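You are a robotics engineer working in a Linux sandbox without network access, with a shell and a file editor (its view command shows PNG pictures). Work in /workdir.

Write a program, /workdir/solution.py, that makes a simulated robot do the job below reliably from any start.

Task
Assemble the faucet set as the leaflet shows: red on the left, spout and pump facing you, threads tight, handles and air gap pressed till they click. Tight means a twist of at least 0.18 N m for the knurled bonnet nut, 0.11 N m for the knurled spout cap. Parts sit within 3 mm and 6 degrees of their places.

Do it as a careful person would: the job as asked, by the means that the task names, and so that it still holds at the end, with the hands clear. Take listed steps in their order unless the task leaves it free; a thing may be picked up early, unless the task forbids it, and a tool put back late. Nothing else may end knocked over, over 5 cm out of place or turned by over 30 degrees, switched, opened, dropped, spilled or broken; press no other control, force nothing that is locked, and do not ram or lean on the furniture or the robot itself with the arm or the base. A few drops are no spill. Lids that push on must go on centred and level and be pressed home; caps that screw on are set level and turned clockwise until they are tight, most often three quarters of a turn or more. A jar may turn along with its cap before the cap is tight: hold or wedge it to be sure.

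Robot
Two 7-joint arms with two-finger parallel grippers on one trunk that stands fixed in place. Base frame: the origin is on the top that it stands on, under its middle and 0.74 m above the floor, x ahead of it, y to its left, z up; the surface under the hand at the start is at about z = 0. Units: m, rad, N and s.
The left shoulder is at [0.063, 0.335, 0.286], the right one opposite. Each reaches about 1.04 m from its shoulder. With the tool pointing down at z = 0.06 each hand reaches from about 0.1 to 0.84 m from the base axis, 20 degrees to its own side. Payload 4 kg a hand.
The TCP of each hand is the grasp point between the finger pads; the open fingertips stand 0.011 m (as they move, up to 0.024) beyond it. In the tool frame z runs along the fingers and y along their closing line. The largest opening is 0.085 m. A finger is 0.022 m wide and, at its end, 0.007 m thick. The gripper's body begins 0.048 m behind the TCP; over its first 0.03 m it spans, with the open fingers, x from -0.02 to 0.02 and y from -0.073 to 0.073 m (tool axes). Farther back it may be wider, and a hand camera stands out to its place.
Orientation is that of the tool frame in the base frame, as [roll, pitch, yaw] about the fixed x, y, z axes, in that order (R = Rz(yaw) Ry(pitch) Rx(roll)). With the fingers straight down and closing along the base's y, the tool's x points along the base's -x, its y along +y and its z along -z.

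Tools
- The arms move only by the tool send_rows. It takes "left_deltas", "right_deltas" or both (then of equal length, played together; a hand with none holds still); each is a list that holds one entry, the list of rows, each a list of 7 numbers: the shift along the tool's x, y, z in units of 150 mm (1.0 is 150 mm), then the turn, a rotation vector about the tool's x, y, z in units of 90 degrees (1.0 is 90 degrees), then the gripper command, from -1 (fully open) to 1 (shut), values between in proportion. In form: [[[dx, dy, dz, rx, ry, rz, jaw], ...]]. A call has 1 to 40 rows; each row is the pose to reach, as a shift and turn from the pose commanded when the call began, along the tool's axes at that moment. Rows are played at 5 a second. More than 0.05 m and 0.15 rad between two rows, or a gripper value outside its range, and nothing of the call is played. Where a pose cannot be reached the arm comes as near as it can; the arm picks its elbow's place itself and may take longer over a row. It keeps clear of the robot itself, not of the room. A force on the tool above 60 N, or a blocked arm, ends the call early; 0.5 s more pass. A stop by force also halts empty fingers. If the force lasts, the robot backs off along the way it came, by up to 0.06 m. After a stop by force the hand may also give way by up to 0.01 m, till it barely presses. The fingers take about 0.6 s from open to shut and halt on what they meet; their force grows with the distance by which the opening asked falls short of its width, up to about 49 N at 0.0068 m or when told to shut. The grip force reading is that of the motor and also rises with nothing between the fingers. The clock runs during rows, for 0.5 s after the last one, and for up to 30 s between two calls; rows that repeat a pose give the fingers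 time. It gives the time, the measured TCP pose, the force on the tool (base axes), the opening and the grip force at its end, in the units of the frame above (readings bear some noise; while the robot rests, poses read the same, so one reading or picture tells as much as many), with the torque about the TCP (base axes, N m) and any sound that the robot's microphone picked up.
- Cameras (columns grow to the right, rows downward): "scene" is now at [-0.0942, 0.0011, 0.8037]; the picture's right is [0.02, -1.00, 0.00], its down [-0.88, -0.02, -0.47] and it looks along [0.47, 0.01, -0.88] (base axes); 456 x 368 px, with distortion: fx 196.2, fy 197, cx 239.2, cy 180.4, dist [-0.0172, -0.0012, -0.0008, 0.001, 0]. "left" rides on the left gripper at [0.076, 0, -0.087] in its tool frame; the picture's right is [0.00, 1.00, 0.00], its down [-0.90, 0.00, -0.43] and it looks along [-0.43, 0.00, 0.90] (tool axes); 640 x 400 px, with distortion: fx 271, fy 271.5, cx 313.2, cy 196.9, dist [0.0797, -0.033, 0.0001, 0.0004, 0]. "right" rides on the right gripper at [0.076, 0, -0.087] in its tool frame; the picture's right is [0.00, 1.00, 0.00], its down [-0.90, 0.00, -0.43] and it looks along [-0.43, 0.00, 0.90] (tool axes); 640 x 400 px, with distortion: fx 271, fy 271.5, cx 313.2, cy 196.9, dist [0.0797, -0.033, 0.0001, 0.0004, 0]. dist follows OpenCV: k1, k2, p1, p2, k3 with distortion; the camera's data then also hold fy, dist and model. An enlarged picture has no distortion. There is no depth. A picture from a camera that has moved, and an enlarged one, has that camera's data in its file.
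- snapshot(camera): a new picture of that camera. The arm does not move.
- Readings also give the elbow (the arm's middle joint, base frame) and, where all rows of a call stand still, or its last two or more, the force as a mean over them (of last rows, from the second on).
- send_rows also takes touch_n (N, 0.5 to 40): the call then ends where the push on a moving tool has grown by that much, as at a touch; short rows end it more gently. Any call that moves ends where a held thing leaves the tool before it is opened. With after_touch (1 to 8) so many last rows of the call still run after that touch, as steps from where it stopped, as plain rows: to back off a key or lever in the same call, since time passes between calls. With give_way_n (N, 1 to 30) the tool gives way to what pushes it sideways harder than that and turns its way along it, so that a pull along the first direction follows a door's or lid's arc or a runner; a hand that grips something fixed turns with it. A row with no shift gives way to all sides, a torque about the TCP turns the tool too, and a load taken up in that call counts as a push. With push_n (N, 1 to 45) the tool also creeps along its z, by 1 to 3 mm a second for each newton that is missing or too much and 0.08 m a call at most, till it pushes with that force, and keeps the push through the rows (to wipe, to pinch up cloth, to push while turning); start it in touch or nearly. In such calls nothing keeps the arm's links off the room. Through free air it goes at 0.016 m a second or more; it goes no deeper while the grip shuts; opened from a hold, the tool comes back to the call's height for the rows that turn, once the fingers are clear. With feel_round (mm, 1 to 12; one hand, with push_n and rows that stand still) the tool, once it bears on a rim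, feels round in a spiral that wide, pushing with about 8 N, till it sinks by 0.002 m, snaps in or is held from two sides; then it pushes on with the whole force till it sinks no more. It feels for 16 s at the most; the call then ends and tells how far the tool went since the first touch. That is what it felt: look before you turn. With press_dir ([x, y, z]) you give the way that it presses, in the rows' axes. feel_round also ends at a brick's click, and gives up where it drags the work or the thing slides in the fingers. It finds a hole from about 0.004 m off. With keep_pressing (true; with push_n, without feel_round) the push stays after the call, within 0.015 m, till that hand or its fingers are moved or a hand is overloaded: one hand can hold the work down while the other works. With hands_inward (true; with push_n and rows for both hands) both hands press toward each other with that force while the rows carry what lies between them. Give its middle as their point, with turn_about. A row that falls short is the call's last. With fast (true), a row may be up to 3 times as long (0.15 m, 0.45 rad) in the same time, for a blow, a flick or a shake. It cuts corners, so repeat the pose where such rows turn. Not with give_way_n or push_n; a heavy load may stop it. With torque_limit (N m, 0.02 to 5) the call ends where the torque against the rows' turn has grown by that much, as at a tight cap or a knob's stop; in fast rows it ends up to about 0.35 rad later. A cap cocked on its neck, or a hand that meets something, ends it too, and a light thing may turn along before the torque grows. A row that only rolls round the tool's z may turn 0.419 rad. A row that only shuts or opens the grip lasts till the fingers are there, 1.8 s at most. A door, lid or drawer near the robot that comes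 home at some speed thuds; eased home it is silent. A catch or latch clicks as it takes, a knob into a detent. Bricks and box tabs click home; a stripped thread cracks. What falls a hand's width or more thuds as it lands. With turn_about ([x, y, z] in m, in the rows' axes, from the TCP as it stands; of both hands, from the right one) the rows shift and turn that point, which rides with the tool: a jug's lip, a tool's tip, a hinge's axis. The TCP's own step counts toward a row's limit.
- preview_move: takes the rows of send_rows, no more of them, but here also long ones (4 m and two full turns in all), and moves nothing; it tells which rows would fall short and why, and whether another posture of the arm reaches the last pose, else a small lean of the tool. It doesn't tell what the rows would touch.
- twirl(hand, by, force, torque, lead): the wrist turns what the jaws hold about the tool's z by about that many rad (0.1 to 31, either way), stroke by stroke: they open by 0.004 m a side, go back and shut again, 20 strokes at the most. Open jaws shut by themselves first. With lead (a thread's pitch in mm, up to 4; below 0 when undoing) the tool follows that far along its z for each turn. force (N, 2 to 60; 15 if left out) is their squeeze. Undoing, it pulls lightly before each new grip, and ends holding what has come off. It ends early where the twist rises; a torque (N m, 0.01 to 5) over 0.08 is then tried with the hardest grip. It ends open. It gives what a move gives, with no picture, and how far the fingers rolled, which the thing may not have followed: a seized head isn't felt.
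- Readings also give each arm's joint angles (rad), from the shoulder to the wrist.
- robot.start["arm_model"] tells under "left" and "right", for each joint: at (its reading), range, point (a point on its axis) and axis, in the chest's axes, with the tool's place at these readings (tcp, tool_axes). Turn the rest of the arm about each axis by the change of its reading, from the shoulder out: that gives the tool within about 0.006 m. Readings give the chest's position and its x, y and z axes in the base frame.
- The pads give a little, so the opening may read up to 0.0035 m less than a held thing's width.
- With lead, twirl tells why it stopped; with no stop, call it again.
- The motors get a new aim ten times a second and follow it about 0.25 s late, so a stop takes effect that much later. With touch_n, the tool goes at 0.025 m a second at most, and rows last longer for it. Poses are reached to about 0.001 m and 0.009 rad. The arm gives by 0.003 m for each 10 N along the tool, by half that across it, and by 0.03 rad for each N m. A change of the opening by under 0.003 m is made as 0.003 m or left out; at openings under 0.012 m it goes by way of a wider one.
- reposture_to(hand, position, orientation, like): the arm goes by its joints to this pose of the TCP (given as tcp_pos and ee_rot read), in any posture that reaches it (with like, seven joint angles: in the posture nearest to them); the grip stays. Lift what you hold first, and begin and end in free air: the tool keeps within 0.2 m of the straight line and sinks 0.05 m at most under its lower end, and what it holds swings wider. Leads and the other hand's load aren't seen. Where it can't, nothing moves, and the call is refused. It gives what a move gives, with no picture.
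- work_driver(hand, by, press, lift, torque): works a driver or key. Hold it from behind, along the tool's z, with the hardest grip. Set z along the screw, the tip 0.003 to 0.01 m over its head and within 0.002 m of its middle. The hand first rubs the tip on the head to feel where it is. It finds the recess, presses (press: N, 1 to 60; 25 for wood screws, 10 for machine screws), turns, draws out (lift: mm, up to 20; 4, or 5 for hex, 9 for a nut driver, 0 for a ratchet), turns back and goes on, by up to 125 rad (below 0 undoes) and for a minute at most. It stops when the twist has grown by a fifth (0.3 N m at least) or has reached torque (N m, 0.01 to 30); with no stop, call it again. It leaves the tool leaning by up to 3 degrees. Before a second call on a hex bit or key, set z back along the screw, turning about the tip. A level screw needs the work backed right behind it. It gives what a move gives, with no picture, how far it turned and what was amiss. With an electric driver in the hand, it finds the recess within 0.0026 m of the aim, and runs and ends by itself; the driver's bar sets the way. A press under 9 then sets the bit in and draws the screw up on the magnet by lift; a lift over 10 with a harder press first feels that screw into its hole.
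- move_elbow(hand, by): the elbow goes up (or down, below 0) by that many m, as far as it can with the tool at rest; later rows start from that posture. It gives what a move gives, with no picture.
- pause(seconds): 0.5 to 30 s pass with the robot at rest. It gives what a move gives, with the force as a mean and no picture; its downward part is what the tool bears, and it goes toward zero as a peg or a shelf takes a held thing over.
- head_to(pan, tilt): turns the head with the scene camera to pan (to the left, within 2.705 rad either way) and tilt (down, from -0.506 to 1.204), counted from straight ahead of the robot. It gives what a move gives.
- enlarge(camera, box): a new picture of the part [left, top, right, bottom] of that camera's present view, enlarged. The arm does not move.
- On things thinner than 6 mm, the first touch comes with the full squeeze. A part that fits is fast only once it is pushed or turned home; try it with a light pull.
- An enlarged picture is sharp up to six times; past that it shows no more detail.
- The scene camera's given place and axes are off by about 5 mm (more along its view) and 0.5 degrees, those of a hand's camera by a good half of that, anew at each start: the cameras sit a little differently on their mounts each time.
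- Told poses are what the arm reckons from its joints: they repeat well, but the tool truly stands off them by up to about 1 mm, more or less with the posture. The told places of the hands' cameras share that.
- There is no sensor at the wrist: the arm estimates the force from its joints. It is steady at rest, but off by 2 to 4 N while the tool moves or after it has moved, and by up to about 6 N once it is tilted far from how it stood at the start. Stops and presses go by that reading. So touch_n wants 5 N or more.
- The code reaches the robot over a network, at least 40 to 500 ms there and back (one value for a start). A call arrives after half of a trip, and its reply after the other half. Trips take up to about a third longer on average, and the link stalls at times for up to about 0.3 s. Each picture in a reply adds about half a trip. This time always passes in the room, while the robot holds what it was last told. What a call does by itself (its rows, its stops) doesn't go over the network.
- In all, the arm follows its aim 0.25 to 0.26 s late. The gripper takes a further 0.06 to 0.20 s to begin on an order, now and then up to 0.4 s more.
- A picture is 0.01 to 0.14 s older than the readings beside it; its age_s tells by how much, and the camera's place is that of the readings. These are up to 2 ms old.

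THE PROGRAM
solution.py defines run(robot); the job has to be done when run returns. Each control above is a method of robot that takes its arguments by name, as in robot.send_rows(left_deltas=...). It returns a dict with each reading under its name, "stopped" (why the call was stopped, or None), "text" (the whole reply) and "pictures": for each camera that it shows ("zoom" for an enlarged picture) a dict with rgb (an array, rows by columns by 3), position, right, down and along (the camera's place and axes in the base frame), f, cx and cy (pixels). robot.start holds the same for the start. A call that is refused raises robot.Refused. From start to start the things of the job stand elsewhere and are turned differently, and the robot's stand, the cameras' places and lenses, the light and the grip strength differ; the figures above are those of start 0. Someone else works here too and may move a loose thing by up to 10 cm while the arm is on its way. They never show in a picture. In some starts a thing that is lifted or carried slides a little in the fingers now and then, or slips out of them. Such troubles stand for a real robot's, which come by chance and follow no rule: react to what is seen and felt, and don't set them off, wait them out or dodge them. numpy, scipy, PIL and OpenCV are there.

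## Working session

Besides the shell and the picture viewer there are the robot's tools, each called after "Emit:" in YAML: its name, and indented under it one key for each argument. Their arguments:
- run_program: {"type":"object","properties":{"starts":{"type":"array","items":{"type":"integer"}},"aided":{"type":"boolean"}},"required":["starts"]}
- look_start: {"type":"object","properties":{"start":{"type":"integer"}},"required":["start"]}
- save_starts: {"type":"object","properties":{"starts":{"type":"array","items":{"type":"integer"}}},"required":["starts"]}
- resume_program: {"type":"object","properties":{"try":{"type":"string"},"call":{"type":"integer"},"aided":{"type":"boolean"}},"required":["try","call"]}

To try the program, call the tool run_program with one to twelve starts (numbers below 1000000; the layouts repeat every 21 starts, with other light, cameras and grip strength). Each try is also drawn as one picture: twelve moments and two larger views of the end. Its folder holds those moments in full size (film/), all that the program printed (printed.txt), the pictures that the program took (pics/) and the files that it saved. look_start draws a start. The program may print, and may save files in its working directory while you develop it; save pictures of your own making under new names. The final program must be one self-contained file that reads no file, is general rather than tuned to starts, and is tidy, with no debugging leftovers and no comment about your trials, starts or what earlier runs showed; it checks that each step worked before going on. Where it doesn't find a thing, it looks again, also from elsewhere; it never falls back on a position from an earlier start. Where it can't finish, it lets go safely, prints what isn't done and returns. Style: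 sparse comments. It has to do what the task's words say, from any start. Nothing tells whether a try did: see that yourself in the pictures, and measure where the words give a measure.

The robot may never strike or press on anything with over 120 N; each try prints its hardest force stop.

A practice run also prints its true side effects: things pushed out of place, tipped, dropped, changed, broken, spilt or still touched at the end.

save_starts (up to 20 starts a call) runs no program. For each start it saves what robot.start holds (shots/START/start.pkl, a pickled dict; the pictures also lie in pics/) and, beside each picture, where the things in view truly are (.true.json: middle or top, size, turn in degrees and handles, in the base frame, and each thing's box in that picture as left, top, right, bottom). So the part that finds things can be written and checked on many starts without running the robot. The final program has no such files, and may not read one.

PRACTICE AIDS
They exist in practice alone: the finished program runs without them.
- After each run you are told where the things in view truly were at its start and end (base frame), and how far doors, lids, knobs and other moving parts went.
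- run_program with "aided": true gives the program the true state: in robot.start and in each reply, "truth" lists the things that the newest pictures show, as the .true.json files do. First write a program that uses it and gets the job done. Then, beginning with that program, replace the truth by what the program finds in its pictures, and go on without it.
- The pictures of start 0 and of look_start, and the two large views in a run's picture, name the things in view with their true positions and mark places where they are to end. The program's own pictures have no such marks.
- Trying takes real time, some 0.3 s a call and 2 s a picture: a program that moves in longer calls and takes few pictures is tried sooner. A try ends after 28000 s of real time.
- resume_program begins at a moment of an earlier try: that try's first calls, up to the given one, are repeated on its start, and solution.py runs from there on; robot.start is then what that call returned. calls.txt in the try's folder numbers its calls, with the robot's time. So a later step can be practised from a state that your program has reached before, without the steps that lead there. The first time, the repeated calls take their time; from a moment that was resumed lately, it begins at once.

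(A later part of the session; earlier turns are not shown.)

View /workdir/tmp/a.png

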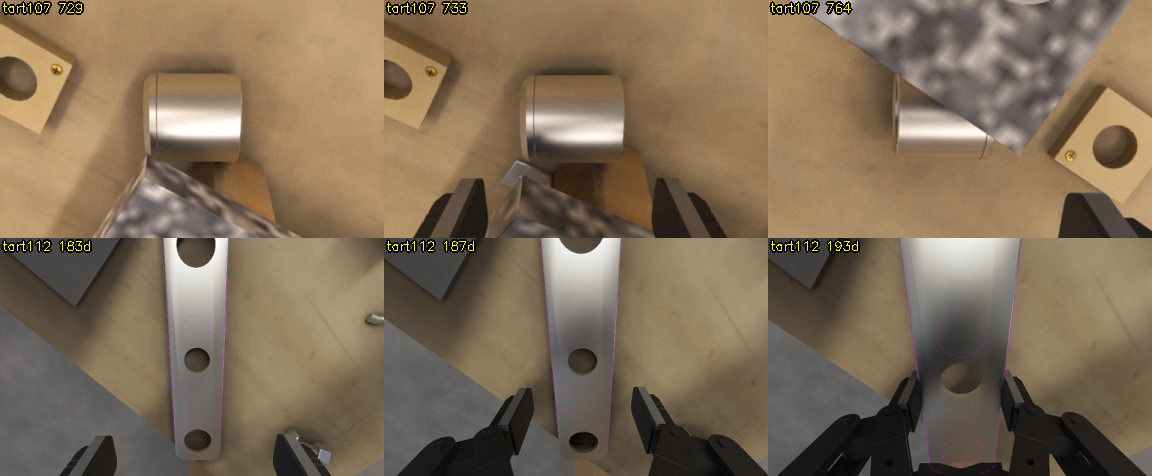

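```bash
cd /workdir && wc -l src/*.py && cat build.sh && cat tmp/e1.py && cat src/10_geom.py src/20_shapes.py src/25_parts.py
```

```text
   102 src/10_geom.py
   231 src/20_shapes.py
   171 src/25_parts.py
   355 src/30_vision.py
   197 src/40_arm.py
   361 src/50_bench.py
   325 src/60_worker.py
   404 src/70_fitter.py
  2146 total
#!/bin/bash
cd /workdir; cat src/*.py "$@" > solution.py; python3 -m py_compile solution.py
import re
def sub(f,a,b,n=1):
    s=open('src/'+f).read(); assert s.count(a)>=1,(f,a); assert n!=1 or s.count(a)==1,(f,a,s.count(a)); open('src/'+f,'w').write(s.replace(a,b))

def between(f,a,b,new):
    s=open('src/'+f).read(); i=s.index(a); j=s.index(b,i); open('src/'+f,'w').write(s[:i]+new+s[j:])
"""Assembles the kitchen faucet set in the order of its leaflet."""
import contextlib
import dataclasses
import functools
import itertools

import cv2
import numpy as np
from scipy import ndimage
from scipy.optimize import least_squares
from scipy.spatial import cKDTree
from scipy.spatial.transform import Rotation

MM = 0.001
DEG = np.pi / 180
EX, EY, EZ = np.eye(3)


class Trouble(Exception):
    """A step did not work out and may be tried again."""


class Lost(Trouble):
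    """The part is no longer in the fingers."""


# ---------------------------------------------------------------- poses

def unit(v):
    return v / np.maximum(np.linalg.norm(v, axis=-1, keepdims=True), 1e-12)


def wrap(a, period=2 * np.pi):
    return (a + period / 2) % period - period / 2


def pose(p=(0, 0, 0), R=np.eye(3)):
    T = np.eye(4)
    T[:3, :3], T[:3, 3] = R, p
    return T


def shift(x=0.0, y=0.0, z=0.0):
    return pose((x, y, z))


def turn(axis, angle=1.0):
    return pose(R=cv2.Rodrigues(np.asarray(axis, float) * angle)[0])


def inv(T):
    return pose(-T[:3, 3] @ T[:3, :3], T[:3, :3].T)


def apply(T, points):
    return np.asarray(points) @ T[:3, :3].T + T[:3, 3]


def rotvec(T):
    return Rotation.from_matrix(T[:3, :3]).as_rotvec()


def about(point, T):
    return pose(point) @ T @ pose(-np.asarray(point))


def gap(A, B):
    D = inv(A) @ B
    return np.linalg.norm(D[:3, 3]), np.linalg.norm(rotvec(D))


def near(A, B, far, angle):
    return np.less(gap(A, B), (far, angle)).all()


def blend(A, B, t):
    D = inv(A) @ B
    return A @ pose(D[:3, 3] * t) @ turn(rotvec(D), t)


def yaw_of(T):
    return np.arctan2(T[1, 0], T[0, 0])


def lean_of(T):
    return np.arccos(np.clip(T[2, 2], -1, 1))


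def at_height(T, z):
    return shift(z=z - T[2, 3]) @ T


def box_around(points, half):
    corners = np.array(list(itertools.product((-1, 1), repeat=3))) * half
    return (np.reshape(points, (-1, 1, 3)) + corners).reshape(-1, 3)


def downward(yaw=0.0, tilt=0.0):
    """Fingers down, the camera toward yaw; tilt leans the wrist to the camera's side."""
    return turn(EZ, yaw) @ turn(EY, tilt) @ turn(EX, np.pi)


# ---------------------------------------------------------------- shapes (drawn in mm)

WOOD, GREY, BRASS, RED, BLUE, GREEN, CHROME, ANY = range(8)


def circle(radius, step):
    a = np.linspace(0, 2 * np.pi, max(8, int(2 * np.pi * radius / step)), endpoint=False)
    return np.column_stack([np.cos(a), np.sin(a), 0 * a])


def pointing(origin, direction):
    z = unit(np.asarray(direction, float))
    x = unit(np.cross(EY if abs(z[1]) < 0.9 else EX, z))
    return pose(np.asarray(origin) * MM, np.column_stack([x, np.cross(z, x), z]))


class Shape:
    """A surface as points (place, normal, curl, finish) and creases (place, two normals)."""

    def __init__(self, step=0.8):
        self.step, self.skin, self.creases = step, np.zeros((0, 10)), np.zeros((0, 9))
        self.dome = None        # points on a polished top that is round about the origin

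    def add(self, T, points, *vectors, finish=None):
        columns = [apply(T, points * MM)] + [np.broadcast_to(v, points.shape) @ T[:3, :3].T for v in vectors]
        if finish is None:
            self.creases = np.vstack([self.creases, np.hstack(columns)])
        else:
            self.skin = np.vstack([self.skin, np.column_stack(columns + [np.full(len(points), finish)])])

    def sweep(self, finish, profile, T, rim):
        """Sweeps a profile of (offset, height), listed with the solid on its left, round a rim."""
        profile = np.array(profile, float)
        normals = unit(np.diff(profile, axis=0)[:, ::-1] * [1, -1])
        for i, (a, b, n) in enumerate(zip(profile, profile[1:], normals)):
            count = int(np.ceil(np.linalg.norm(b - a) / self.step))
            for r, z in a + np.outer((np.arange(count) + 0.5) / count, b - a):
                points, out = rim(r)
                self.add(T, points + EZ * z, out * n[0] + EZ * n[1],
                         (np.roll(out, 1, 0) - out) * n[0] / 2, finish=finish)
            m = normals[i - 1]
            if (i or np.array_equal(a, profile[-1])) and m @ n < 0.85:
                points, out = rim(a[0])
                self.add(T, points + EZ * a[1], out * n[0] + EZ * n[1], out * m[0] + EZ * m[1])
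        return self

    def lathe(self, finish, profile, T=pose()):
        return self.sweep(finish, profile, T, lambda r: (circle(r, self.step) * r, circle(r, self.step)))

    def seam(self, radius, height, slope=0):
        """A line that shows all round a wall or, with a slope, on a top."""
        out = circle(radius, self.step)
        self.add(pose(), out * radius + EZ * height, unit(out + EZ * 30 * slope), unit(out + EZ * (60 * slope + 0.01)))
        return self

    def tube(self, finish, path, radius):
        path = np.array([(x, 0, z) for x, z in path], float)
        for a, b in zip(path, path[1:]):
            self.lathe(finish, [(radius, 0), (radius, np.linalg.norm(b - a))], pointing(a, b - a))
        return self

    def block(self, finish, middle, half, low, high, corner=0.0, bevel=0.1, holes=()):
        """An upright block with rounded corners, a bevelled top and holes of (x, y, radius)."""
        T, inner = shift(middle[0] * MM, middle[1] * MM), np.array(half) - corner
        grid = np.stack(np.meshgrid(*[np.linspace(-h, h, int(2 * h / self.step) + 2) for h in half], 0), -1)
        grid = grid.reshape(-1, 3)
        keep = np.linalg.norm(np.maximum(np.abs(grid[:, :2]) - inner, 0), axis=1) <= max(corner - bevel, 0) + 1e-6
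        for x, y, r in holes:
            keep &= np.hypot(grid[:, 0] - x, grid[:, 1] - y) > r
            self.lathe(finish, [(r + 0.1, high), (r, high), (r, high - 3)], T @ shift(x * MM, y * MM))
        self.add(T, grid[keep] + EZ * high, EZ, 0, finish=finish)
        ends = np.array([(1, 1, 0), (-1, 1, 0), (-1, -1, 0), (1, -1, 0)]) * [*inner, 0]
        points, out = [], []
        for i in range(4):
            count = int(np.linalg.norm(ends[i] - ends[i - 1]) / self.step) + 2
            bend = np.linspace(0, 1, int(1.6 * corner / self.step))
            points += [*np.linspace(ends[i - 1], ends[i], count), *[ends[i]] * len(bend)]
            out += [(np.cos(a), np.sin(a), 0) for a in np.pi / 2 * (i + np.r_[np.zeros(count), bend])]
        points, out = np.array(points), np.array(out)
        profile = [(corner - 0.1, low), (corner, low), (corner, high - bevel), (corner - bevel, high), (corner - bevel - 0.1, high)]
        profile = profile if bevel > 0.1 else profile[:2] + [(corner, high), profile[-1]]
        return self.sweep(finish, profile, T, lambda r: (points + out * r, out))

    @functools.cache
    def hull(self, cell=0.003):
        return thin(self.skin[:, :3], cell)

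    def standing(self, T, height=0.0):
        """The pose T, raised or lowered until the shape's lowest point is at the height."""
        return shift(z=height - apply(T, np.vstack([self.skin[:, :3], self.creases[:, :3]]))[:, 2].min()) @ T


def thin(points, cell):
    return points[np.unique(np.round(points / cell), axis=0, return_index=True)[1]]


def tip_reach(width):
    """How far the fingertips stand beyond the TCP at this opening."""
    return np.sqrt(0.0575 ** 2 - (width / 2 - 0.0055) ** 2) - 0.0328


def by_millimetre(build):
    cached = functools.cache(build)
    return lambda width: cached(int(np.clip(round(width / MM), 0, 85)) * MM)


def finger_blocks(width):
    """Pad, pad holder and link of a finger, each as half width, thickness, back end and front end."""
    tip = tip_reach(width) / MM
    return [(11, 7, tip - 37, tip), (9, 13, tip - 33, tip - 7), (19, 32, -50, tip - 33)]


@by_millimetre
def finger_shape(width):
    shape = Shape(2)
    for (half, thick, low, high), side in itertools.product(finger_blocks(width), (-1, 1)):
        shape.block(ANY, (0, side * (width / MM + thick) / 2), (half, thick / 2), low, high)
    return shape


def pad_shape(width):
    """The edges of the finger pads that the hand's camera sees."""
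    tip, shape = tip_reach(width) / MM, Shape()
    for side in (-1, 1):
        y = side * (width / 2 / MM + np.array([-0.07, 1.42, 6.54]))
        lines = [((10.8, at, tip - 34), (10.8, at, tip - 4), EX, EY) for at in y]
        lines += [((10.8, y[1], z), (10.8, y[2], z), EX, EZ) for z in (tip - 3.2, tip - 37.1)]
        lines += [((-10.8, y[0], tip - 34), (-10.8, y[0], tip - 5), EX, -side * EY),
                  ((-7, y[0], tip), (7, y[0], tip), EZ, -side * EY)]
        for a, b, *normals in lines:
            shape.add(pose(), np.linspace(a, b, 24), *normals)
    return shape


@by_millimetre
def hand_points(width):
    """Points on the hand, its camera and the wrist, with 3 mm to spare behind the fingers."""
    body = Shape(8).block(ANY, (0, 0), (23, 67 + width / MM / 10), -100, -43)
    body.block(ANY, (-7, 0), (51, 42), -150, -76, 20).block(ANY, (70, 0), (32, 20), -125, -73)
    body.lathe(ANY, [(48, -330), (48, -150)])
    return np.vstack([finger_shape(width).hull(0.004), body.hull(0.01)])


@functools.cache
def limb_shape(length):
    return Shape(8).lathe(ANY, [(0, -50), (68, -50), (68, length + 50), (0, length + 50)])


def cartridge_shape(colour):
    shape = Shape().lathe(colour, [(0, 0), (9.4, 0), (10, 0.6), (10, 25.3), (13.5, 25.3), (13.5, 29.4), (7, 29.4)])
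    return shape.lathe(ANY, [(7, 29.4), (7, 40.8), (5.5, 42.4), (4.35, 42.4), (4.35, 62.4), (3.2, 63.6), (0, 63.6)])


def handle_shape(colour):
    shape = Shape().lathe(CHROME, [(0, 22), (22, 22), (22, 0), (25, 0), (24.3, 27), (20.5, 33), (11.4, 41),
                                   (10.5, 47), (11.9, 52), (11.9, 64.3), (9, 67.3), (7.4, 67.3)])
    for d in (EX, EY, -EX, -EY):
        shape.lathe(CHROME, [(4.1, 11.5), (5.4, 28.2), (4.7, 29), (0, 29)], pointing(EZ * 58.5, d))
    return shape.lathe(colour, [(7.4, 67.3), (0, 67.6)]).seam(7.4, 67.3, 1)


def spout_shape():
    shape = Shape().lathe(CHROME, [(12.8, 0), (19, 0), (19, 63.6), (18.4, 64.2), (12.8, 64.2), (12.8, 0)])
    shape.lathe(CHROME, [(10.6, 0), (10.6, 8), (9, 9)], pointing((16, 0, 33.2), (1, 0, 0.17)))
    shape.lathe(CHROME, [(0, 0), (10.5, 0), (10.5, 15), (9, 15)], shift(0.17, 0, 0.046))
    return shape.tube(CHROME, [(24.7, 34.7), (38, 37.4), (58, 43.3), (77.5, 52.3), (97, 63), (116.5, 72.4), (136, 79.1),
                               (153, 82.3), (162, 81.3), (168, 77), (170, 70), (170, 61)], 9)


def pump_shape():
    shape = Shape().lathe(GREY, [(0, 0), (3, 0), (3, 45), (5, 45), (7.1, 47), (7.1, 75)])
    shape.lathe(CHROME, [(7.1, 75), (13, 75), (13, 107), (11.3, 109), (0, 109)])
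    return shape.tube(CHROME, [(13, 100.5), (49, 101.2), (57, 100.5), (63, 97.5), (67.5, 93.3)], 3.5)


def nut_shape():
    return Shape().lathe(BRASS, [(16.8, 0), (20.25, 0), (20.25, 17.3), (19.8, 18), (7.5, 18), (7.5, 14), (8.5, 13),
                                 (15.8, 13), (15.8, 1), (16.8, 0)]).seam(20.25, 13.5)


def plate_shape():
    return Shape(1.2).block(CHROME, (0, 0), (130, 28), 0, 20, 12, 1, [(-100, 0, 17), (0, 0, 13.5), (100, 0, 17)])


def spout_cap_shape():
    shape = Shape().lathe(CHROME, [(0, 10), (5, 10), (5, 1.3), (6.3, 0), (18.3, 0), (18.3, 10.7), (17.3, 16), (16.7, 17),
                                   (11.7, 21.6), (0, 24)]).seam(18.3, 10.7)
    shape.dome = shape.skin[shape.skin[:, 2] > 0.0125, :3]
    return shape


def gap_cap_shape():
    return Shape().lathe(GREEN, [(0, 13), (14.4, 13), (14.4, 1), (15.4, 0), (17.4, 0), (17.4, 15.8), (15.5, 17.8),
                                 (0, 17.8)]).seam(17.4, 13)


def cover_shape():
    return Shape().lathe(CHROME, [(0, 40), (18.5, 40), (18.5, 1), (19.5, 0), (21.5, 0), (21.5, 43), (18.6, 46), (0, 46)]
                         ).seam(21.5, 39.7)


def collar_shape():
    return Shape().lathe(CHROME, [(7.5, 0), (12.6, 0), (12.6, 18), (19.9, 18), (19.9, 35.2), (19.3, 36), (9.5, 36),
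                                  (7.5, 34), (7.5, 0)])


def valve_shape():
    """The valve body and the air gap, about the foot of the spout's post."""
    shape = Shape().block(BRASS, (0, 0), (14, 114), 87, 92, 3, 3)
    for y in (-0.1, 0.1):
        shape.lathe(BRASS, [(14.8, 92), (14.8, 109.5), (15.4, 110), (15.4, 118.2), (14.5, 119), (11.9, 119),
                            (10.6, 117.5), (10.6, 94), (0, 94)], shift(y=y))
    shape.lathe(BRASS, [(12.3, 92), (12.3, 165), (9.5, 168), (4.8, 168), (4.8, 178), (3.7, 179), (0, 179)])
    shape.seam(12.3, 115).seam(12.3, 154.5)
    return shape.lathe(GREY, [(20, 84), (20, 87), (14, 87), (14, 117), (12, 119), (0, 119)], shift(y=-0.178))


def deck_shape():
    return Shape(2).block(GREY, (0, 0), (60, 220), 64, 84, holes=[(0, 178, 13.5)])


def jig_shape():
    """The deck's feet and the holders that are screwed to the bench beside it."""
    shape = Shape(2).lathe(WOOD, [(11, 10), (11, 35), (0, 35)], shift(0.155, -0.385))
    for middle, half, high in [((-35, 285), (22, 22), 12), ((-35, -285), (22, 22), 12), ((0, 385), (27, 27), 20),
                               ((135, 385), (20, 20), 78), ((155, -385), (30, 30), 10),
                               ((0, 120), (56, 19), 64), ((0, -160), (56, 19), 64)]:
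        shape.block(WOOD, middle, half, 0, high)
    return shape


# ---------------------------------------------------------------- parts

@dataclasses.dataclass
class Hold:
    """Where the pads may take a part: they close along the frame's y, with their tips between z = 0 and height."""
    frame: np.ndarray
    width: float
    height: float
    most_tilt: float = 180
    cost: float = 0.0
    seats: bool = True

    def grips(self):
        for tilt in np.arange(-self.most_tilt, self.most_tilt + 1, 15) * DEG:
            side, down = abs(np.sin(tilt)), abs(np.cos(tilt))
            beyond = 4 * side if down > 0.4 else min(8.0, self.width / 2 - 1)
            z = 11 * side + beyond * down if down > 0.4 or self.height >= 22 else self.height / 2
            z = z if np.cos(tilt) > -0.1 else self.height - z
            for flip in (0, np.pi):
                tool = shift(z=z * MM) @ downward(flip, tilt) @ shift(z=beyond * MM - tip_reach(self.width * MM))
                yield Grip(self.frame @ tool, self.width * MM, self.cost + 1.5 * tilt ** 2, self.seats)


@dataclasses.dataclass
class Grip:
    tool: np.ndarray
    width: float
    cost: float
    seats: bool


@dataclasses.dataclass(eq=False)
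class Part:
    name: str
    shape: Shape
    place: tuple            # y and z of its foot on the deck
    entry: float            # how far above its place it begins to go on
    holds: list
    rests: list             # the tips and spins with which it can lie
    usual: int = 1          # how many of those are to be expected unless it has fallen
    order: int = 0          # of its symmetry; 0 if it is round
    facing: float = 0.0
    torque: float = 0.0
    clicks: bool = False
    sinks: float = 0.0      # from how far above its place it slides home by itself
    stands_off: float = 0.0  # how far above its place it stays until it is turned or pressed home
    stands: list = dataclasses.field(default_factory=list)  # its poses in a holder
    hooks: list = dataclasses.field(default_factory=list)   # holes that a fingertip can drag it by
    socket: 'Part' = None   # a loose part that it stands in
    pose: np.ndarray = None
    fitted: bool = False
    handled: bool = False   # it may no longer lie as it was put out
    last: np.ndarray = None  # where it was before it went missing
    refuted: list = dataclasses.field(default_factory=list)  # places where it was wrongly thought to be
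    pushes: list = dataclasses.field(default_factory=list)   # where it lay when it was pushed, and which way

    def lose(self, refute=False):
        if self.pose is not None:
            self.refuted += [self.pose[:3, 3]] * refute
            self.pose, self.last, self.handled = None, self.middle, True

    def points(self, cell=0.003):
        return apply(self.pose, self.shape.hull(cell))

    @property
    def middle(self):
        return self.points().mean(0)

    @property
    def plain(self):
        """Whether it is round and all chrome, and so easily taken for another such part."""
        return not self.order and (self.shape.skin[:, 9] == CHROME).all()

    @property
    def twins(self):
        count = self.order or 24
        return [turn(EZ, 2 * np.pi * i / count) for i in range(count)]

    def resting(self, rest):
        """Its pose when it lies so, with its middle over the origin."""
        R = turn(EX, rest[0] * DEG) @ turn(EZ, rest[1] * DEG)
        return self.shape.standing(pose(-apply(R, self.shape.hull(0.001).mean(0))) @ R)

    def settled(self, T, height):
        """The rest that the part comes to from T."""
        ups = [(turn(EX, tip * DEG) @ turn(EZ, spin * DEG) @ S)[2, :3] for tip, spin in self.rests for S in self.twins]
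        up = T[:3, :3] @ max(ups, key=lambda up: up @ T[2, :3])
        tip = turn(unit(np.cross(up, EZ)), np.arccos(min(up[2], 1)))
        return self.shape.standing(about(apply(T, self.shape.hull().mean(0)), tip) @ T, height)

    def yaws(self, T):
        """The turns about the vertical that make the part at T look different."""
        level = abs(T[2, 2]) > 0.98
        if level and not self.order:
            return [0.0]
        span = 2 * np.pi / (self.order if level else 1)
        radius = np.linalg.norm(apply(T, self.shape.hull())[:, :2].std(0))
        return np.linspace(0, span, int(span * radius / 0.003) + 1, endpoint=False)

    def grips(self):
        found = [grip for hold in self.holds for grip in hold.grips()]
        return [grip for grip in found if (self.order or grip.tool[1, 1] < 0.5) and self.clears(grip)]

    def clears(self, grip):
        """Whether the hand touches the part with its pads alone."""
        x, y, z = apply(inv(grip.tool), self.shape.hull(0.0015)).T / MM
        out = np.abs(y) - grip.width / 2 / MM
        fingers = [(np.abs(x) < half + 1) & (out > 1) & (out < thick + 5) & (z > low) & (z < high + 1.5)
                   for half, thick, low, high in finger_blocks(grip.width)]
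        return not np.any(fingers) and z[np.abs(x) < 26].min() > -42 and z.min() > -70


def hold(z, width, height, x=0.0, yaw=0.0, **options):
    return Hold(shift(x * MM, 0, z * MM) @ turn(EZ, yaw * DEG), width, height, **options)


def sideways(frame, width):
    """Holds on a tube along the frame's x, for a part that lies on its side."""
    return [Hold(frame @ turn(EX, a) @ shift(z=-0.004), width, 8, 30, 1, False) for a in (np.pi / 2, -np.pi / 2)]


def endwise(length):
    """A hold on both ends of a part that lies on its side."""
    return Hold(shift(z=length / 2 * MM) @ turn(EX, np.pi / 2) @ shift(z=-0.004), length, 0, 0, 2, False)


def catalogue():
    """The parts in the leaflet's order."""
    tumbles = [(0, 0), (180, 0), (90, 0)]
    sides = [('hot', RED, 100), ('cold', BLUE, -100)]
    nut = nut_shape()
    parts = [Part(f'{name} cartridge', cartridge_shape(colour), (y, 93.7), 25.3,
                  [hold(31.5, 14, 10, most_tilt=30), hold(45, 9, 19, most_tilt=90, cost=0.5),
                   hold(0, 20, 22, most_tilt=135, seats=False), endwise(63.6)],
                  [(0, 0), (82, 0), (105, 0)]) for name, colour, y in sides]
    parts.append(Part('deck plate', plate_shape(), (0, 84), 95,
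                      [hold(3, 56, 17, x, most_tilt=30, cost=c) for x, c in ((42, 0), (62, 0.6))]
                      + [hold(3, 56, 14, x, cost=c, seats=False) for x, c in ((0, 0), (50, 0.5), (100, 2))],
                      [(0, 0)], order=2, facing=np.pi / 2, sinks=12, hooks=[(-0.1, 0, 0), (0.1, 0, 0)]))
    parts += [Part(f'{name} bonnet nut', nut, (y, 111), 46.3, [hold(3, 40.5, 12), endwise(18)], tumbles,
                   torque=0.27, stands_off=4.5) for name, _, y in sides]
    parts.append(Part('spout', spout_shape(), (0, 104), 75,
                      [hold(49, 38, 22, yaw=90, most_tilt=60), hold(29, 18, 20, 55, most_tilt=30, cost=5),
                       *sideways(shift(0.055, 0, 0.0424) @ turn(EY, -0.33), 18)],
                      [(90, -3), (-90, 3), (-16, 90)], usual=0, order=1, facing=np.pi,
                      stands=[shift(z=0.012) @ turn(EY, 3 * DEG)]))
    parts.append(Part('spout cap', spout_cap_shape(), (0, 169), 10, [hold(2, 36.5, 14), endwise(24)], tumbles,
                      torque=0.18, stands_off=5))
    parts += [Part(f'{name} handle', handle_shape(colour), (y, 105), 52.3,
                   [hold(8, 49, 18, yaw=45), hold(49, 58, 18, most_tilt=45, cost=1.5), endwise(67.6),
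                    *[hold(2, 49, 24, yaw=yaw, cost=2, seats=False) for yaw in (0, 22, 45, 68)],
                    *[Hold(pointing((17, 0, 58.5), EX) @ turn(EZ, yaw * DEG), 10.5, 12, 60, 4, False)
                      for yaw in (0, 45, 90, 135)]],
                   [(0, 0), (180, 0), (90, 45)], order=4, clicks=True, stands_off=3) for name, colour, y in sides]
    parts.append(Part('air gap cap', gap_cap_shape(), (-178, 106), 13, [hold(3, 35, 12), endwise(17.8)], tumbles,
                      clicks=True, stands_off=3))
    collar = Part('pump collar', collar_shape(), (178, 66), 18,
                  [hold(21, 40, 12), hold(2, 25, 12, cost=1, seats=False), endwise(36)], tumbles + [(69, 0)], sinks=6)
    parts.append(collar)
    parts.append(Part('air gap cover', cover_shape(), (-178, 88), 36, [hold(20, 43, 23), endwise(46)], tumbles,
                      clicks=True, stands_off=3))
    crosswise = [hold(z, width, 22, yaw=90 + spin, most_tilt=90, cost=cost, seats=width > 20) for spin in (-7.5, 7.5)
                 for z, width, cost in ((71, 26, 0), (65, 26, 0.3), (50, 14, 1))]
    parts.append(Part('soap pump', pump_shape(), (178, 27), 75,
                      [*[hold(84, 26, 24, yaw=yaw, most_tilt=30, cost=abs(yaw) / 100) for yaw in (0, 30, -30)],
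                       hold(95, 7, 9, 38, most_tilt=30, cost=5), *crosswise, *sideways(shift(0.032, 0, 0.101), 7)],
                      [(90, -7.5), (-90, 7.5)], usual=2, order=1, facing=np.pi, sinks=13, stands=[shift(z=0.003)],
                      socket=collar))
    return parts
```

```bash
cd /workdir && cat src/30_vision.py
```

```text
# ---------------------------------------------------------------- vision

def ramp(x, zero, one):
    return np.clip((x - zero) / (one - zero), 0, 1)


def tones(rgb):
    """Lightness, warmth and greenness, on a log scale."""
    r, g, b = cv2.split(np.log(cv2.GaussianBlur(rgb.astype(np.float32), (0, 0), 0.9) + 6))
    return np.dstack([(r + g + b) / 3, r - b, g - (r + b) / 2])


def eye_of(picture):
    return pose(picture['position'], np.column_stack([picture[k] for k in ('right', 'down', 'along')]))


def bench_tone(picture):
    """The warmth and greenness of the bench: the commonest among the warmer pixels."""
    tone = tones(picture['rgb'])[::3, ::3, 1:].reshape(-1, 2)
    tone = tone[tone[:, 0] > np.percentile(tone[:, 0], 90) - 0.2]
    return np.median(tone, axis=0)


def sample(image, uv):
    return cv2.remap(image, uv.astype(np.float32), None, cv2.INTER_LINEAR, borderMode=cv2.BORDER_REPLICATE)


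class View:
    """An undistorted picture with its camera's pose."""

    def __init__(self, picture, eye, wood):
        self.eye, self.f, self.centre = eye, picture['f'], np.array([picture['cx'], picture['cy']])
        self.tones = tones(picture['rgb'])
        self.size = np.array(self.tones.shape[1::-1])
        tone = self.tones[..., 1:] - wood
        bench = (np.abs(tone) < (0.15, 0.035)).all(2)
        if bench.mean() > 0.15:
            tone -= np.median(tone[bench], axis=0)
        warm, green = tone[..., 0], tone[..., 1]
        self.colours = {GREEN: ramp(green, 0.1, 0.25) * ramp(warm, 0.0, -0.2), BLUE: ramp(warm, -0.46, -0.68),
                        RED: ramp(green, -0.12, -0.25) * ramp(warm, -0.1, 0.1),
                        BRASS: ramp(warm + 3 * green, 0.28, 0.5) * ramp(warm, 0.0, 0.15)}
        vivid = np.max(list(self.colours.values()), axis=0)
        self.colours[GREY] = ramp(warm + 1.5 * green, -0.12, -0.26) * (1 - vivid)
        self.colours[WOOD] = 1 - np.maximum(vivid, self.colours[GREY])
        # Glare washes brass out to the hue of the bench, but leaves it lighter.
        around = ndimage.median_filter(self.tones[::16, ::16, 0], 13, mode='reflect')
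        glare = ramp(self.tones[..., 0] - cv2.resize(around, tuple(self.size)), 0.14, 0.26)
        self.colours[BRASS] = np.maximum(self.colours[BRASS], glare * ramp(warm + 3 * green, -0.05, 0.1))
        self.front = self.robot = self.depths([])

    def project(self, points):
        p = apply(inv(self.eye), points)
        z = np.maximum(p[..., 2], 0.01)
        return self.centre + self.f * p[..., :2] / z[..., None], z

    def keep_new(self, earlier):
        """Takes all that an earlier view from the same place shows alike for bare bench."""
        uv = np.stack(np.meshgrid(*map(np.arange, self.size)), -1)
        rays = np.dstack([(uv - self.centre) / self.f, np.ones(uv.shape[:2])]) @ self.eye[:3, :3].T
        uv = earlier.project(self.eye[:3, 3] + rays * self.eye[2, 3] / np.maximum(-rays[..., 2:], 0.1))[0]
        now, then = (tone - cv2.GaussianBlur(tone, (0, 0), 5) * np.float32([1, 0, 0])
                     for tone in (self.tones, sample(earlier.tones, uv)))
        now, around = now - np.median(now - then, axis=(0, 1)), np.ones((5, 5), np.uint8)
        excess = (np.maximum(now - cv2.dilate(then, around), cv2.erode(then, around) - now) * [1, 1, 2]).max(2)
        new = cv2.morphologyEx(ramp(excess, 0.04, 0.09), cv2.MORPH_CLOSE, np.ones((15, 15), np.uint8))
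        self.colours = {k: (colour * new + (k == WOOD) * (1 - new)).astype(np.float32) for k, colour in self.colours.items()}

    def footprint(self):
        """The middle and half size of a box round what it shows of the bench."""
        corners = (np.array([(0, 0), (1, 0), (0, 1), (1, 1)]) * self.size - self.centre) / self.f
        rays = unit(np.column_stack([corners, np.ones(4)])) @ self.eye[:3, :3].T
        ends = rays[:, :2] * self.eye[2, 3] / np.maximum(-rays[:, 2:], 0.6)
        ends = np.vstack([ends, 0.7 * ends]) + self.eye[:2, 3]
        return (ends.min(0) + ends.max(0)) / 2, np.ptp(ends, axis=0) / 2

    def pixels(self, points):
        """Rows and columns of the points, their depths, and which are in the picture."""
        uv, z = self.project(points)
        at = np.clip(np.round(uv), 0, self.size - 1).astype(int)
        return (at[..., 1], at[..., 0]), z, ((uv > 1) & (uv < self.size - 2)).all(-1) & (z > 0.02)

    def depths(self, things):
        """The depth picture of some shapes at their poses."""
        front = np.full(self.size[::-1], 9, np.float32)
        for shape, T in things:
            if not self.pixels(apply(T, shape.hull(0.01)))[2].any():
                continue
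            (v, u), z, inside = self.pixels(apply(T, shape.skin[:, :3]))
            if inside.any():
                layer = np.full_like(front, 9)
                np.minimum.at(layer, (v[inside], u[inside]), z[inside].astype(np.float32))
                k = 2 * int(0.6 * shape.step * MM * self.f / np.percentile(z[inside], 10) + 0.7) + 1
                front = np.minimum(front, cv2.erode(layer, np.ones((k, k), np.uint8)))
        return front

    def sees(self, points, front, slack=0.002):
        at, z, inside = self.pixels(points)
        return inside & (z < front[at] + slack)

    def edges(self, shape, T, front):
        """The shape's visible edge points, with their normals in the picture."""
        eye = apply(inv(T), self.eye[:3, 3])
        skin, fold = shape.skin, shape.creases
        ray = skin[:, :3] - eye
        rim = np.abs((skin[:, 3:6] * ray).sum(1)) < np.abs((skin[:, 6:9] * ray).sum(1))
        fold = fold[np.minimum(*[(fold[:, i:i + 3] * (fold[:, :3] - eye)).sum(1) for i in (3, 6)]) < 0]
        points = apply(T, np.vstack([skin[rim, :3], fold[:, :3]]))
        out = unit(np.vstack([skin[rim, 3:6], fold[:, 3:6] + fold[:, 6:9]])) @ T[:3, :3].T
        along = unit(np.vstack([np.cross(skin[rim, 3:6], skin[rim, 6:9]), np.cross(fold[:, 3:6], fold[:, 6:9])]))
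        lift = shape.step * MM + 1.5 * np.linalg.norm(eye) / self.f
        seen = self.sees(points + out * lift, front) & self.sees(points, self.front)
        points, along = points[seen], along[seen] @ T[:3, :3].T
        uv = self.project(points)[0]
        normals = unit(self.project(points + along * 1e-4)[0] - uv)[:, ::-1] * [1, -1]
        cell = max(2.0, 1.2 * MM * self.f / np.linalg.norm(eye))
        keep = np.unique(np.round(uv / cell) @ [1, 4096], return_index=True)[1]
        keep = keep[::len(keep) // 600 + 1]
        return points[keep], normals[keep]

    def profiles(self, points, normals, half):
        """How much of an edge there is along each normal, every half pixel."""
        line = self.project(points)[0][:, None] + np.arange(-half - 2, half + 2.1, 0.5)[:, None] * normals[:, None]
        side = normals[:, None, ::-1] * [1, -1]
        tone = sum(sample(self.tones, line + k * side) for k in (-1.5, 0, 1.5)) / 3
        slope = np.linalg.norm((tone[:, 2:] - tone[:, :-2]) * [1, 1, 2], axis=2)[:, 3:-3]
        return slope / (slope + 0.02 + np.median(slope, axis=1, keepdims=True))

    def pulls(self, points, normals):
        """How a shift of each point moves it along its normal, in pixels for a metre."""
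        uv, z = self.project(points)
        local = np.column_stack([normals, -(normals * (uv - self.centre)).sum(1) / self.f])
        return (local * self.f / z[:, None]) @ self.eye[:3, :3].T


def levers(points, pulls, frame):
    return np.hstack([pulls @ frame[:3, :3], np.cross(points - frame[:3, 3], pulls) @ frame[:3, :3]])


def twist(values):
    return pose(values[:3]) @ turn(values[3:6])


def consensus(profiles, slopes, mean):
    """The step, in units of its spread, that puts the most points on edges."""
    rng, middle = np.random.default_rng(0), profiles.shape[1] // 2
    rows, step, spread = np.arange(len(profiles)), np.zeros_like(mean), np.eye(len(mean))
    for _ in range(6):
        tries = rng.multivariate_normal(step, spread, 500)
        moves = 2 * tries @ slopes.T
        soft = ndimage.maximum_filter1d(profiles ** 2, 2 * int(0.25 * np.median(moves.std(0))) + 1, axis=1)
        at = np.clip(np.round(moves).astype(int) + middle, 0, 2 * middle)
        merit = soft[rows, at].mean(1) - 0.002 * ((tries - mean) ** 2).sum(1)
        best = tries[np.argsort(-merit)[:30]]
        step, spread = best.mean(0), np.cov(best.T) + 0.1 * spread
    return step


def nearest_edges(profiles, expected):
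    """The offset and strength of the edge nearest to each expected offset, in pixels."""
    left, mid, right = profiles[:, :-2], profiles[:, 1:-1], profiles[:, 2:]
    offsets = (np.arange(mid.shape[1]) - mid.shape[1] // 2 + (right - left) / (4 * mid - 2 * left - 2 * right + 1e-6)) / 2
    peak = (mid >= left) & (mid > right) & (mid > 0.25)
    best = np.argmin(np.where(peak, np.abs(offsets - expected[:, None]) / (mid + 0.01), np.inf), axis=1)
    rows = np.arange(len(best))
    return np.where(peak, offsets, 99)[rows, best], mid[rows, best]


def polish(profiles, slopes, mean, slack):
    step = np.zeros_like(mean)
    for factor in (3, 2.5, 2, 2, 1.5, 1.5, 1, 1, 1, 1):
        expected = slopes @ step
        offsets, strength = nearest_edges(profiles, expected)
        weights = 0.3 * (strength / slack / (1 + ((offsets - expected) / (factor * slack)) ** 2)) ** 2
        step = np.linalg.solve(slopes.T @ (slopes * weights[:, None]) + np.eye(len(step)),
                               slopes.T @ (weights * offsets) + mean)
    return step


def align(view, observe, spread, rounds=(1, 0.4, 0, 0)):
    """Finds the values for which the edges that observe(values) gives lie on the picture's edges."""
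    values = np.zeros(len(spread))
    for share in rounds:
        points, normals, slopes = observe(values)
        if len(points) < 10:
            break
        slopes = slopes * spread * (share or 1)
        if share:
            half = int(np.clip(2.5 * np.median(np.linalg.norm(slopes, axis=1)), 6, 60))
            values += consensus(view.profiles(points, normals, half), slopes, -values / spread / share) * spread * share
        else:
            slack = 0.6 + 0.08 * MM * view.f / view.project(points)[1]
            values += polish(view.profiles(points, normals, 8), slopes, -values / spread, slack) * spread
        values = np.clip(values, -3 * spread, 3 * spread)
    return values


def spreads(*values):
    """Spreads along and about x, y and z, from millimetres and degrees."""
    return np.array(values, float) * np.repeat([MM, DEG], 3)


def fit(view, things, spread, frame, **options):
    """The small motion that makes the things fit the picture; its spread is in the frame's axes."""
    def motion(values):
        return frame @ twist(values) @ inv(frame)

    def observe(values):
        moved = [(shape, motion(values) @ T) for shape, T in things]
        front = view.depths(moved)
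        points, normals = map(np.vstack, zip(*[view.edges(shape, T, front) for shape, T in moved]))
        return points, normals, levers(points, view.pulls(points, normals), frame @ pose(values[:3]))

    return motion(align(view, observe, spread, **options))


def evidence(view, things, play=0.3):
    """Which of the things' edge points the picture shows, give or take so many mm, and how strongly."""
    front = view.depths(things)
    points, normals = map(np.vstack, zip(*[view.edges(shape, T, front) for shape, T in things]))
    if len(points) < 10:
        return np.zeros((2, 1))
    offsets, strength = nearest_edges(view.profiles(points, normals, 8), np.zeros(len(points)))
    slack = 0.8 + play * MM * view.f / view.project(points)[1]
    return ramp(strength, 0.2, 0.45) * ramp(np.abs(offsets), 1.6 * slack, 0.8 * slack), strength


def agreement(view, things, play=0.3):
    return evidence(view, things, play)[0].mean()


def colouring(view, shape, T):
    """How well the colours bear the shape out at T, and how much of it is in sight."""
    skin = shape.skin[::len(shape.skin) // 2500 + 1]
    points, normals = apply(T, skin[:, :3]), skin[:, 3:6] @ T[:3, :3].T
    ray = unit(points - view.eye[:3, 3])
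    facing = -(normals * ray).sum(1)
    at, z, inside = view.pixels(points)
    bare = (facing > 0.1) & (~inside | (z < view.depths([(shape, T)])[at] + 0.004))
    seen = bare & inside & (z < view.front[at] + 0.002)
    if not seen.any():
        return 0.0, 0.0
    mirrors_sky = (ray + 2 * facing[:, None] * normals)[:, 2] > 0.45
    finish = np.where((skin[:, 9] == CHROME) & mirrors_sky, GREY, skin[:, 9])
    shares = [np.average(colour[at][here], weights=facing[here]) for k, colour in view.colours.items()
              if (here := seen & (finish == k)).sum() > 6]
    return np.prod(shares) ** (1 / len(shares)) if shares else 0.7, facing[seen].sum() / facing[bare].sum()


def gloss(view, shape, T):
    """How much the shape's dome looks like a mirror ball under a light from above."""
    points = apply(T, shape.dome)
    normals, ray = unit(points - T[:3, 3]), unit(points - view.eye[:3, 3])
    facing = -(normals * ray).sum(1)
    seen = (facing > 0.3) & view.sees(points, view.front)
    lightness = view.tones[view.pixels(points[seen])[0]][:, 0]
    if seen.sum() < 30 or lightness.std() < 0.1:
        return 0.0
    lights = unit(EZ + np.vstack([0 * EZ] + [slant * circle(1, 0.7) for slant in (0.3, 0.6, 1)]))
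    mirrored = (ray + 2 * facing[:, None] * normals)[seen]
    return ramp(np.corrcoef(lightness, np.exp(3 * lights @ mirrored.T))[0, 1:].max(), 0.55, 0.8)


class Match:
    """How well the view bears out a shape at a pose; its weight also counts how much of the view that explains."""

    def __init__(self, view, shape, T, trial):
        hits, strength = evidence(view, [(shape, T)])
        self.pose, self.trial, self.edge = T, trial, hits.mean()
        self.colour, self.share = colouring(view, shape, T)
        self.merit = self.edge * ramp(self.colour, -0.5, 0.5)
        self.weight = (np.mean(hits * strength) - 0.2) * np.sqrt(len(hits)) * ramp(self.colour, -0.5, 0.5)
        self.likeness, self.brass = self.edge, BRASS in shape.skin[:, 9]
        if shape.dome is not None and T[2, 2] > 0.9:
            shine = gloss(view, shape, T)
            self.likeness, self.weight = 0.4 * self.edge + 0.6 * shine, self.weight + 4 * shine

    def plausible(self, edge=0.45):
        """The colour of brass says little, so its edges have to say more."""
        return self.edge > max(edge, 0.65 * self.brass) and self.colour > 0.25 and self.share > 0.08


def match(view, shape, trials, frame=None, favour=0.1, **options):
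    """The best fit of a shape from trials of (pose, spread); the others have to beat the first by favour."""
    found = []
    for i, (start, spread) in enumerate(trials):
        centre = pose(apply(start, shape.hull().mean(0))) if frame is None else frame
        found.append(Match(view, shape, fit(view, [(shape, start)], spread, centre, **options) @ start, i))
        if found[-1].merit > (0.88 if i else 0.97 - favour):
            break
    return max(found, key=lambda seen: seen.merit + favour * (seen.trial == 0))


PLAN_CELL = 0.002


def stencil(shape, T):
    """Groups of points, as seen from above, that should and should not show a colour."""
    points, up = apply(T, shape.skin[:, :3]), shape.skin[:, 3:6] @ T[2, :3]
    order = np.argsort(-points[:, 2])
    cells = np.round(points[order, :2] / PLAN_CELL).astype(int)
    corner = cells.min(0) - 6
    free = np.ones(cells.max(0) - corner + 7, bool)
    free[tuple((cells - corner).T)] = False
    top = order[np.unique(cells @ [1, 4096], return_index=True)[1]]
    top = top[(up[top] > 0.8) | (shape.skin[top, 9] != CHROME)]
    points, finish = points[top], np.where(shape.skin[top, 9] == CHROME, GREY, shape.skin[top, 9]).astype(int)
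    away = ndimage.distance_transform_edt(free)
    ring = (np.argwhere((away > 1.9) & (away < 4)) + corner) * PLAN_CELL
    ring = np.column_stack([ring, points[cKDTree(points[:, :2]).query(ring)[1], 2]])
    rng = np.random.default_rng(0)
    groups = [(k, True, points[finish == k]) for k in np.unique(finish) if k != ANY and (finish == k).sum() > 5]
    groups.append((np.bincount(finish)[:ANY].argmax(), False, ring))
    return [(k, wanted, rng.permutation(p)[:int(np.clip(len(p) / 6, 20, 70))]) for k, wanted, p in groups]


class Plan:
    """The colours of a view, laid out on the bench for any height."""

    def __init__(self, view, middle, half):
        self.view, self.layers, self.pad = view, {}, 120
        self.count = (2 * np.array(half) / PLAN_CELL).astype(int)
        self.corner = np.array(middle[:2]) - half
        axes = [c + PLAN_CELL * np.arange(-self.pad, n + self.pad) for c, n in zip(self.corner, self.count)]
        self.grid = np.stack(np.meshgrid(*axes, 0, indexing='ij'), -1)[:, :, 0].astype(np.float32)

    def layer(self, finish, level):
        if level not in self.layers:
            at, z, inside = self.view.pixels(self.grid + EZ * level * 0.008)
            self.layers[level] = at, inside & (z < self.view.front[at] + 0.012)
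        if (finish, level) not in self.layers:
            at, seen = self.layers[level]
            self.layers[finish, level] = np.where(seen, self.view.colours[finish][at], np.float32(0.25))
        return self.layers[finish, level]

    def search(self, shape, T, yaws, count):
        """The likeliest poses that T takes by a turn about the vertical and a shift."""
        groups, best, which = stencil(shape, T), np.zeros(self.count), np.zeros(self.count)
        for yaw in yaws:
            score = np.ones(self.count, np.float32)
            for finish, wanted, points in groups:
                total = np.zeros(self.count, np.float32)
                cells = np.round(apply(turn(EZ, yaw), points) / (PLAN_CELL, PLAN_CELL, 0.008)).astype(int)
                for i, j, level in cells + (self.pad, self.pad, 0):
                    total += self.layer(finish, level)[i:i + self.count[0], j:j + self.count[1]]
                total /= len(points)
                score *= total ** (1 / (len(groups) - 1)) if wanted else np.maximum(1 - total, 0)
            which[score > best] = yaw
            best = np.maximum(best, score)
        peaks = np.argwhere((best == ndimage.maximum_filter(best, 11)) & (best > 0.3))
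        peaks = peaks[np.argsort(-best[tuple(peaks.T)])][:count]
        return [(best[i, j], shift(*self.corner + (i * PLAN_CELL, j * PLAN_CELL)) @ turn(EZ, which[i, j]) @ T)
                for i, j in peaks]
```

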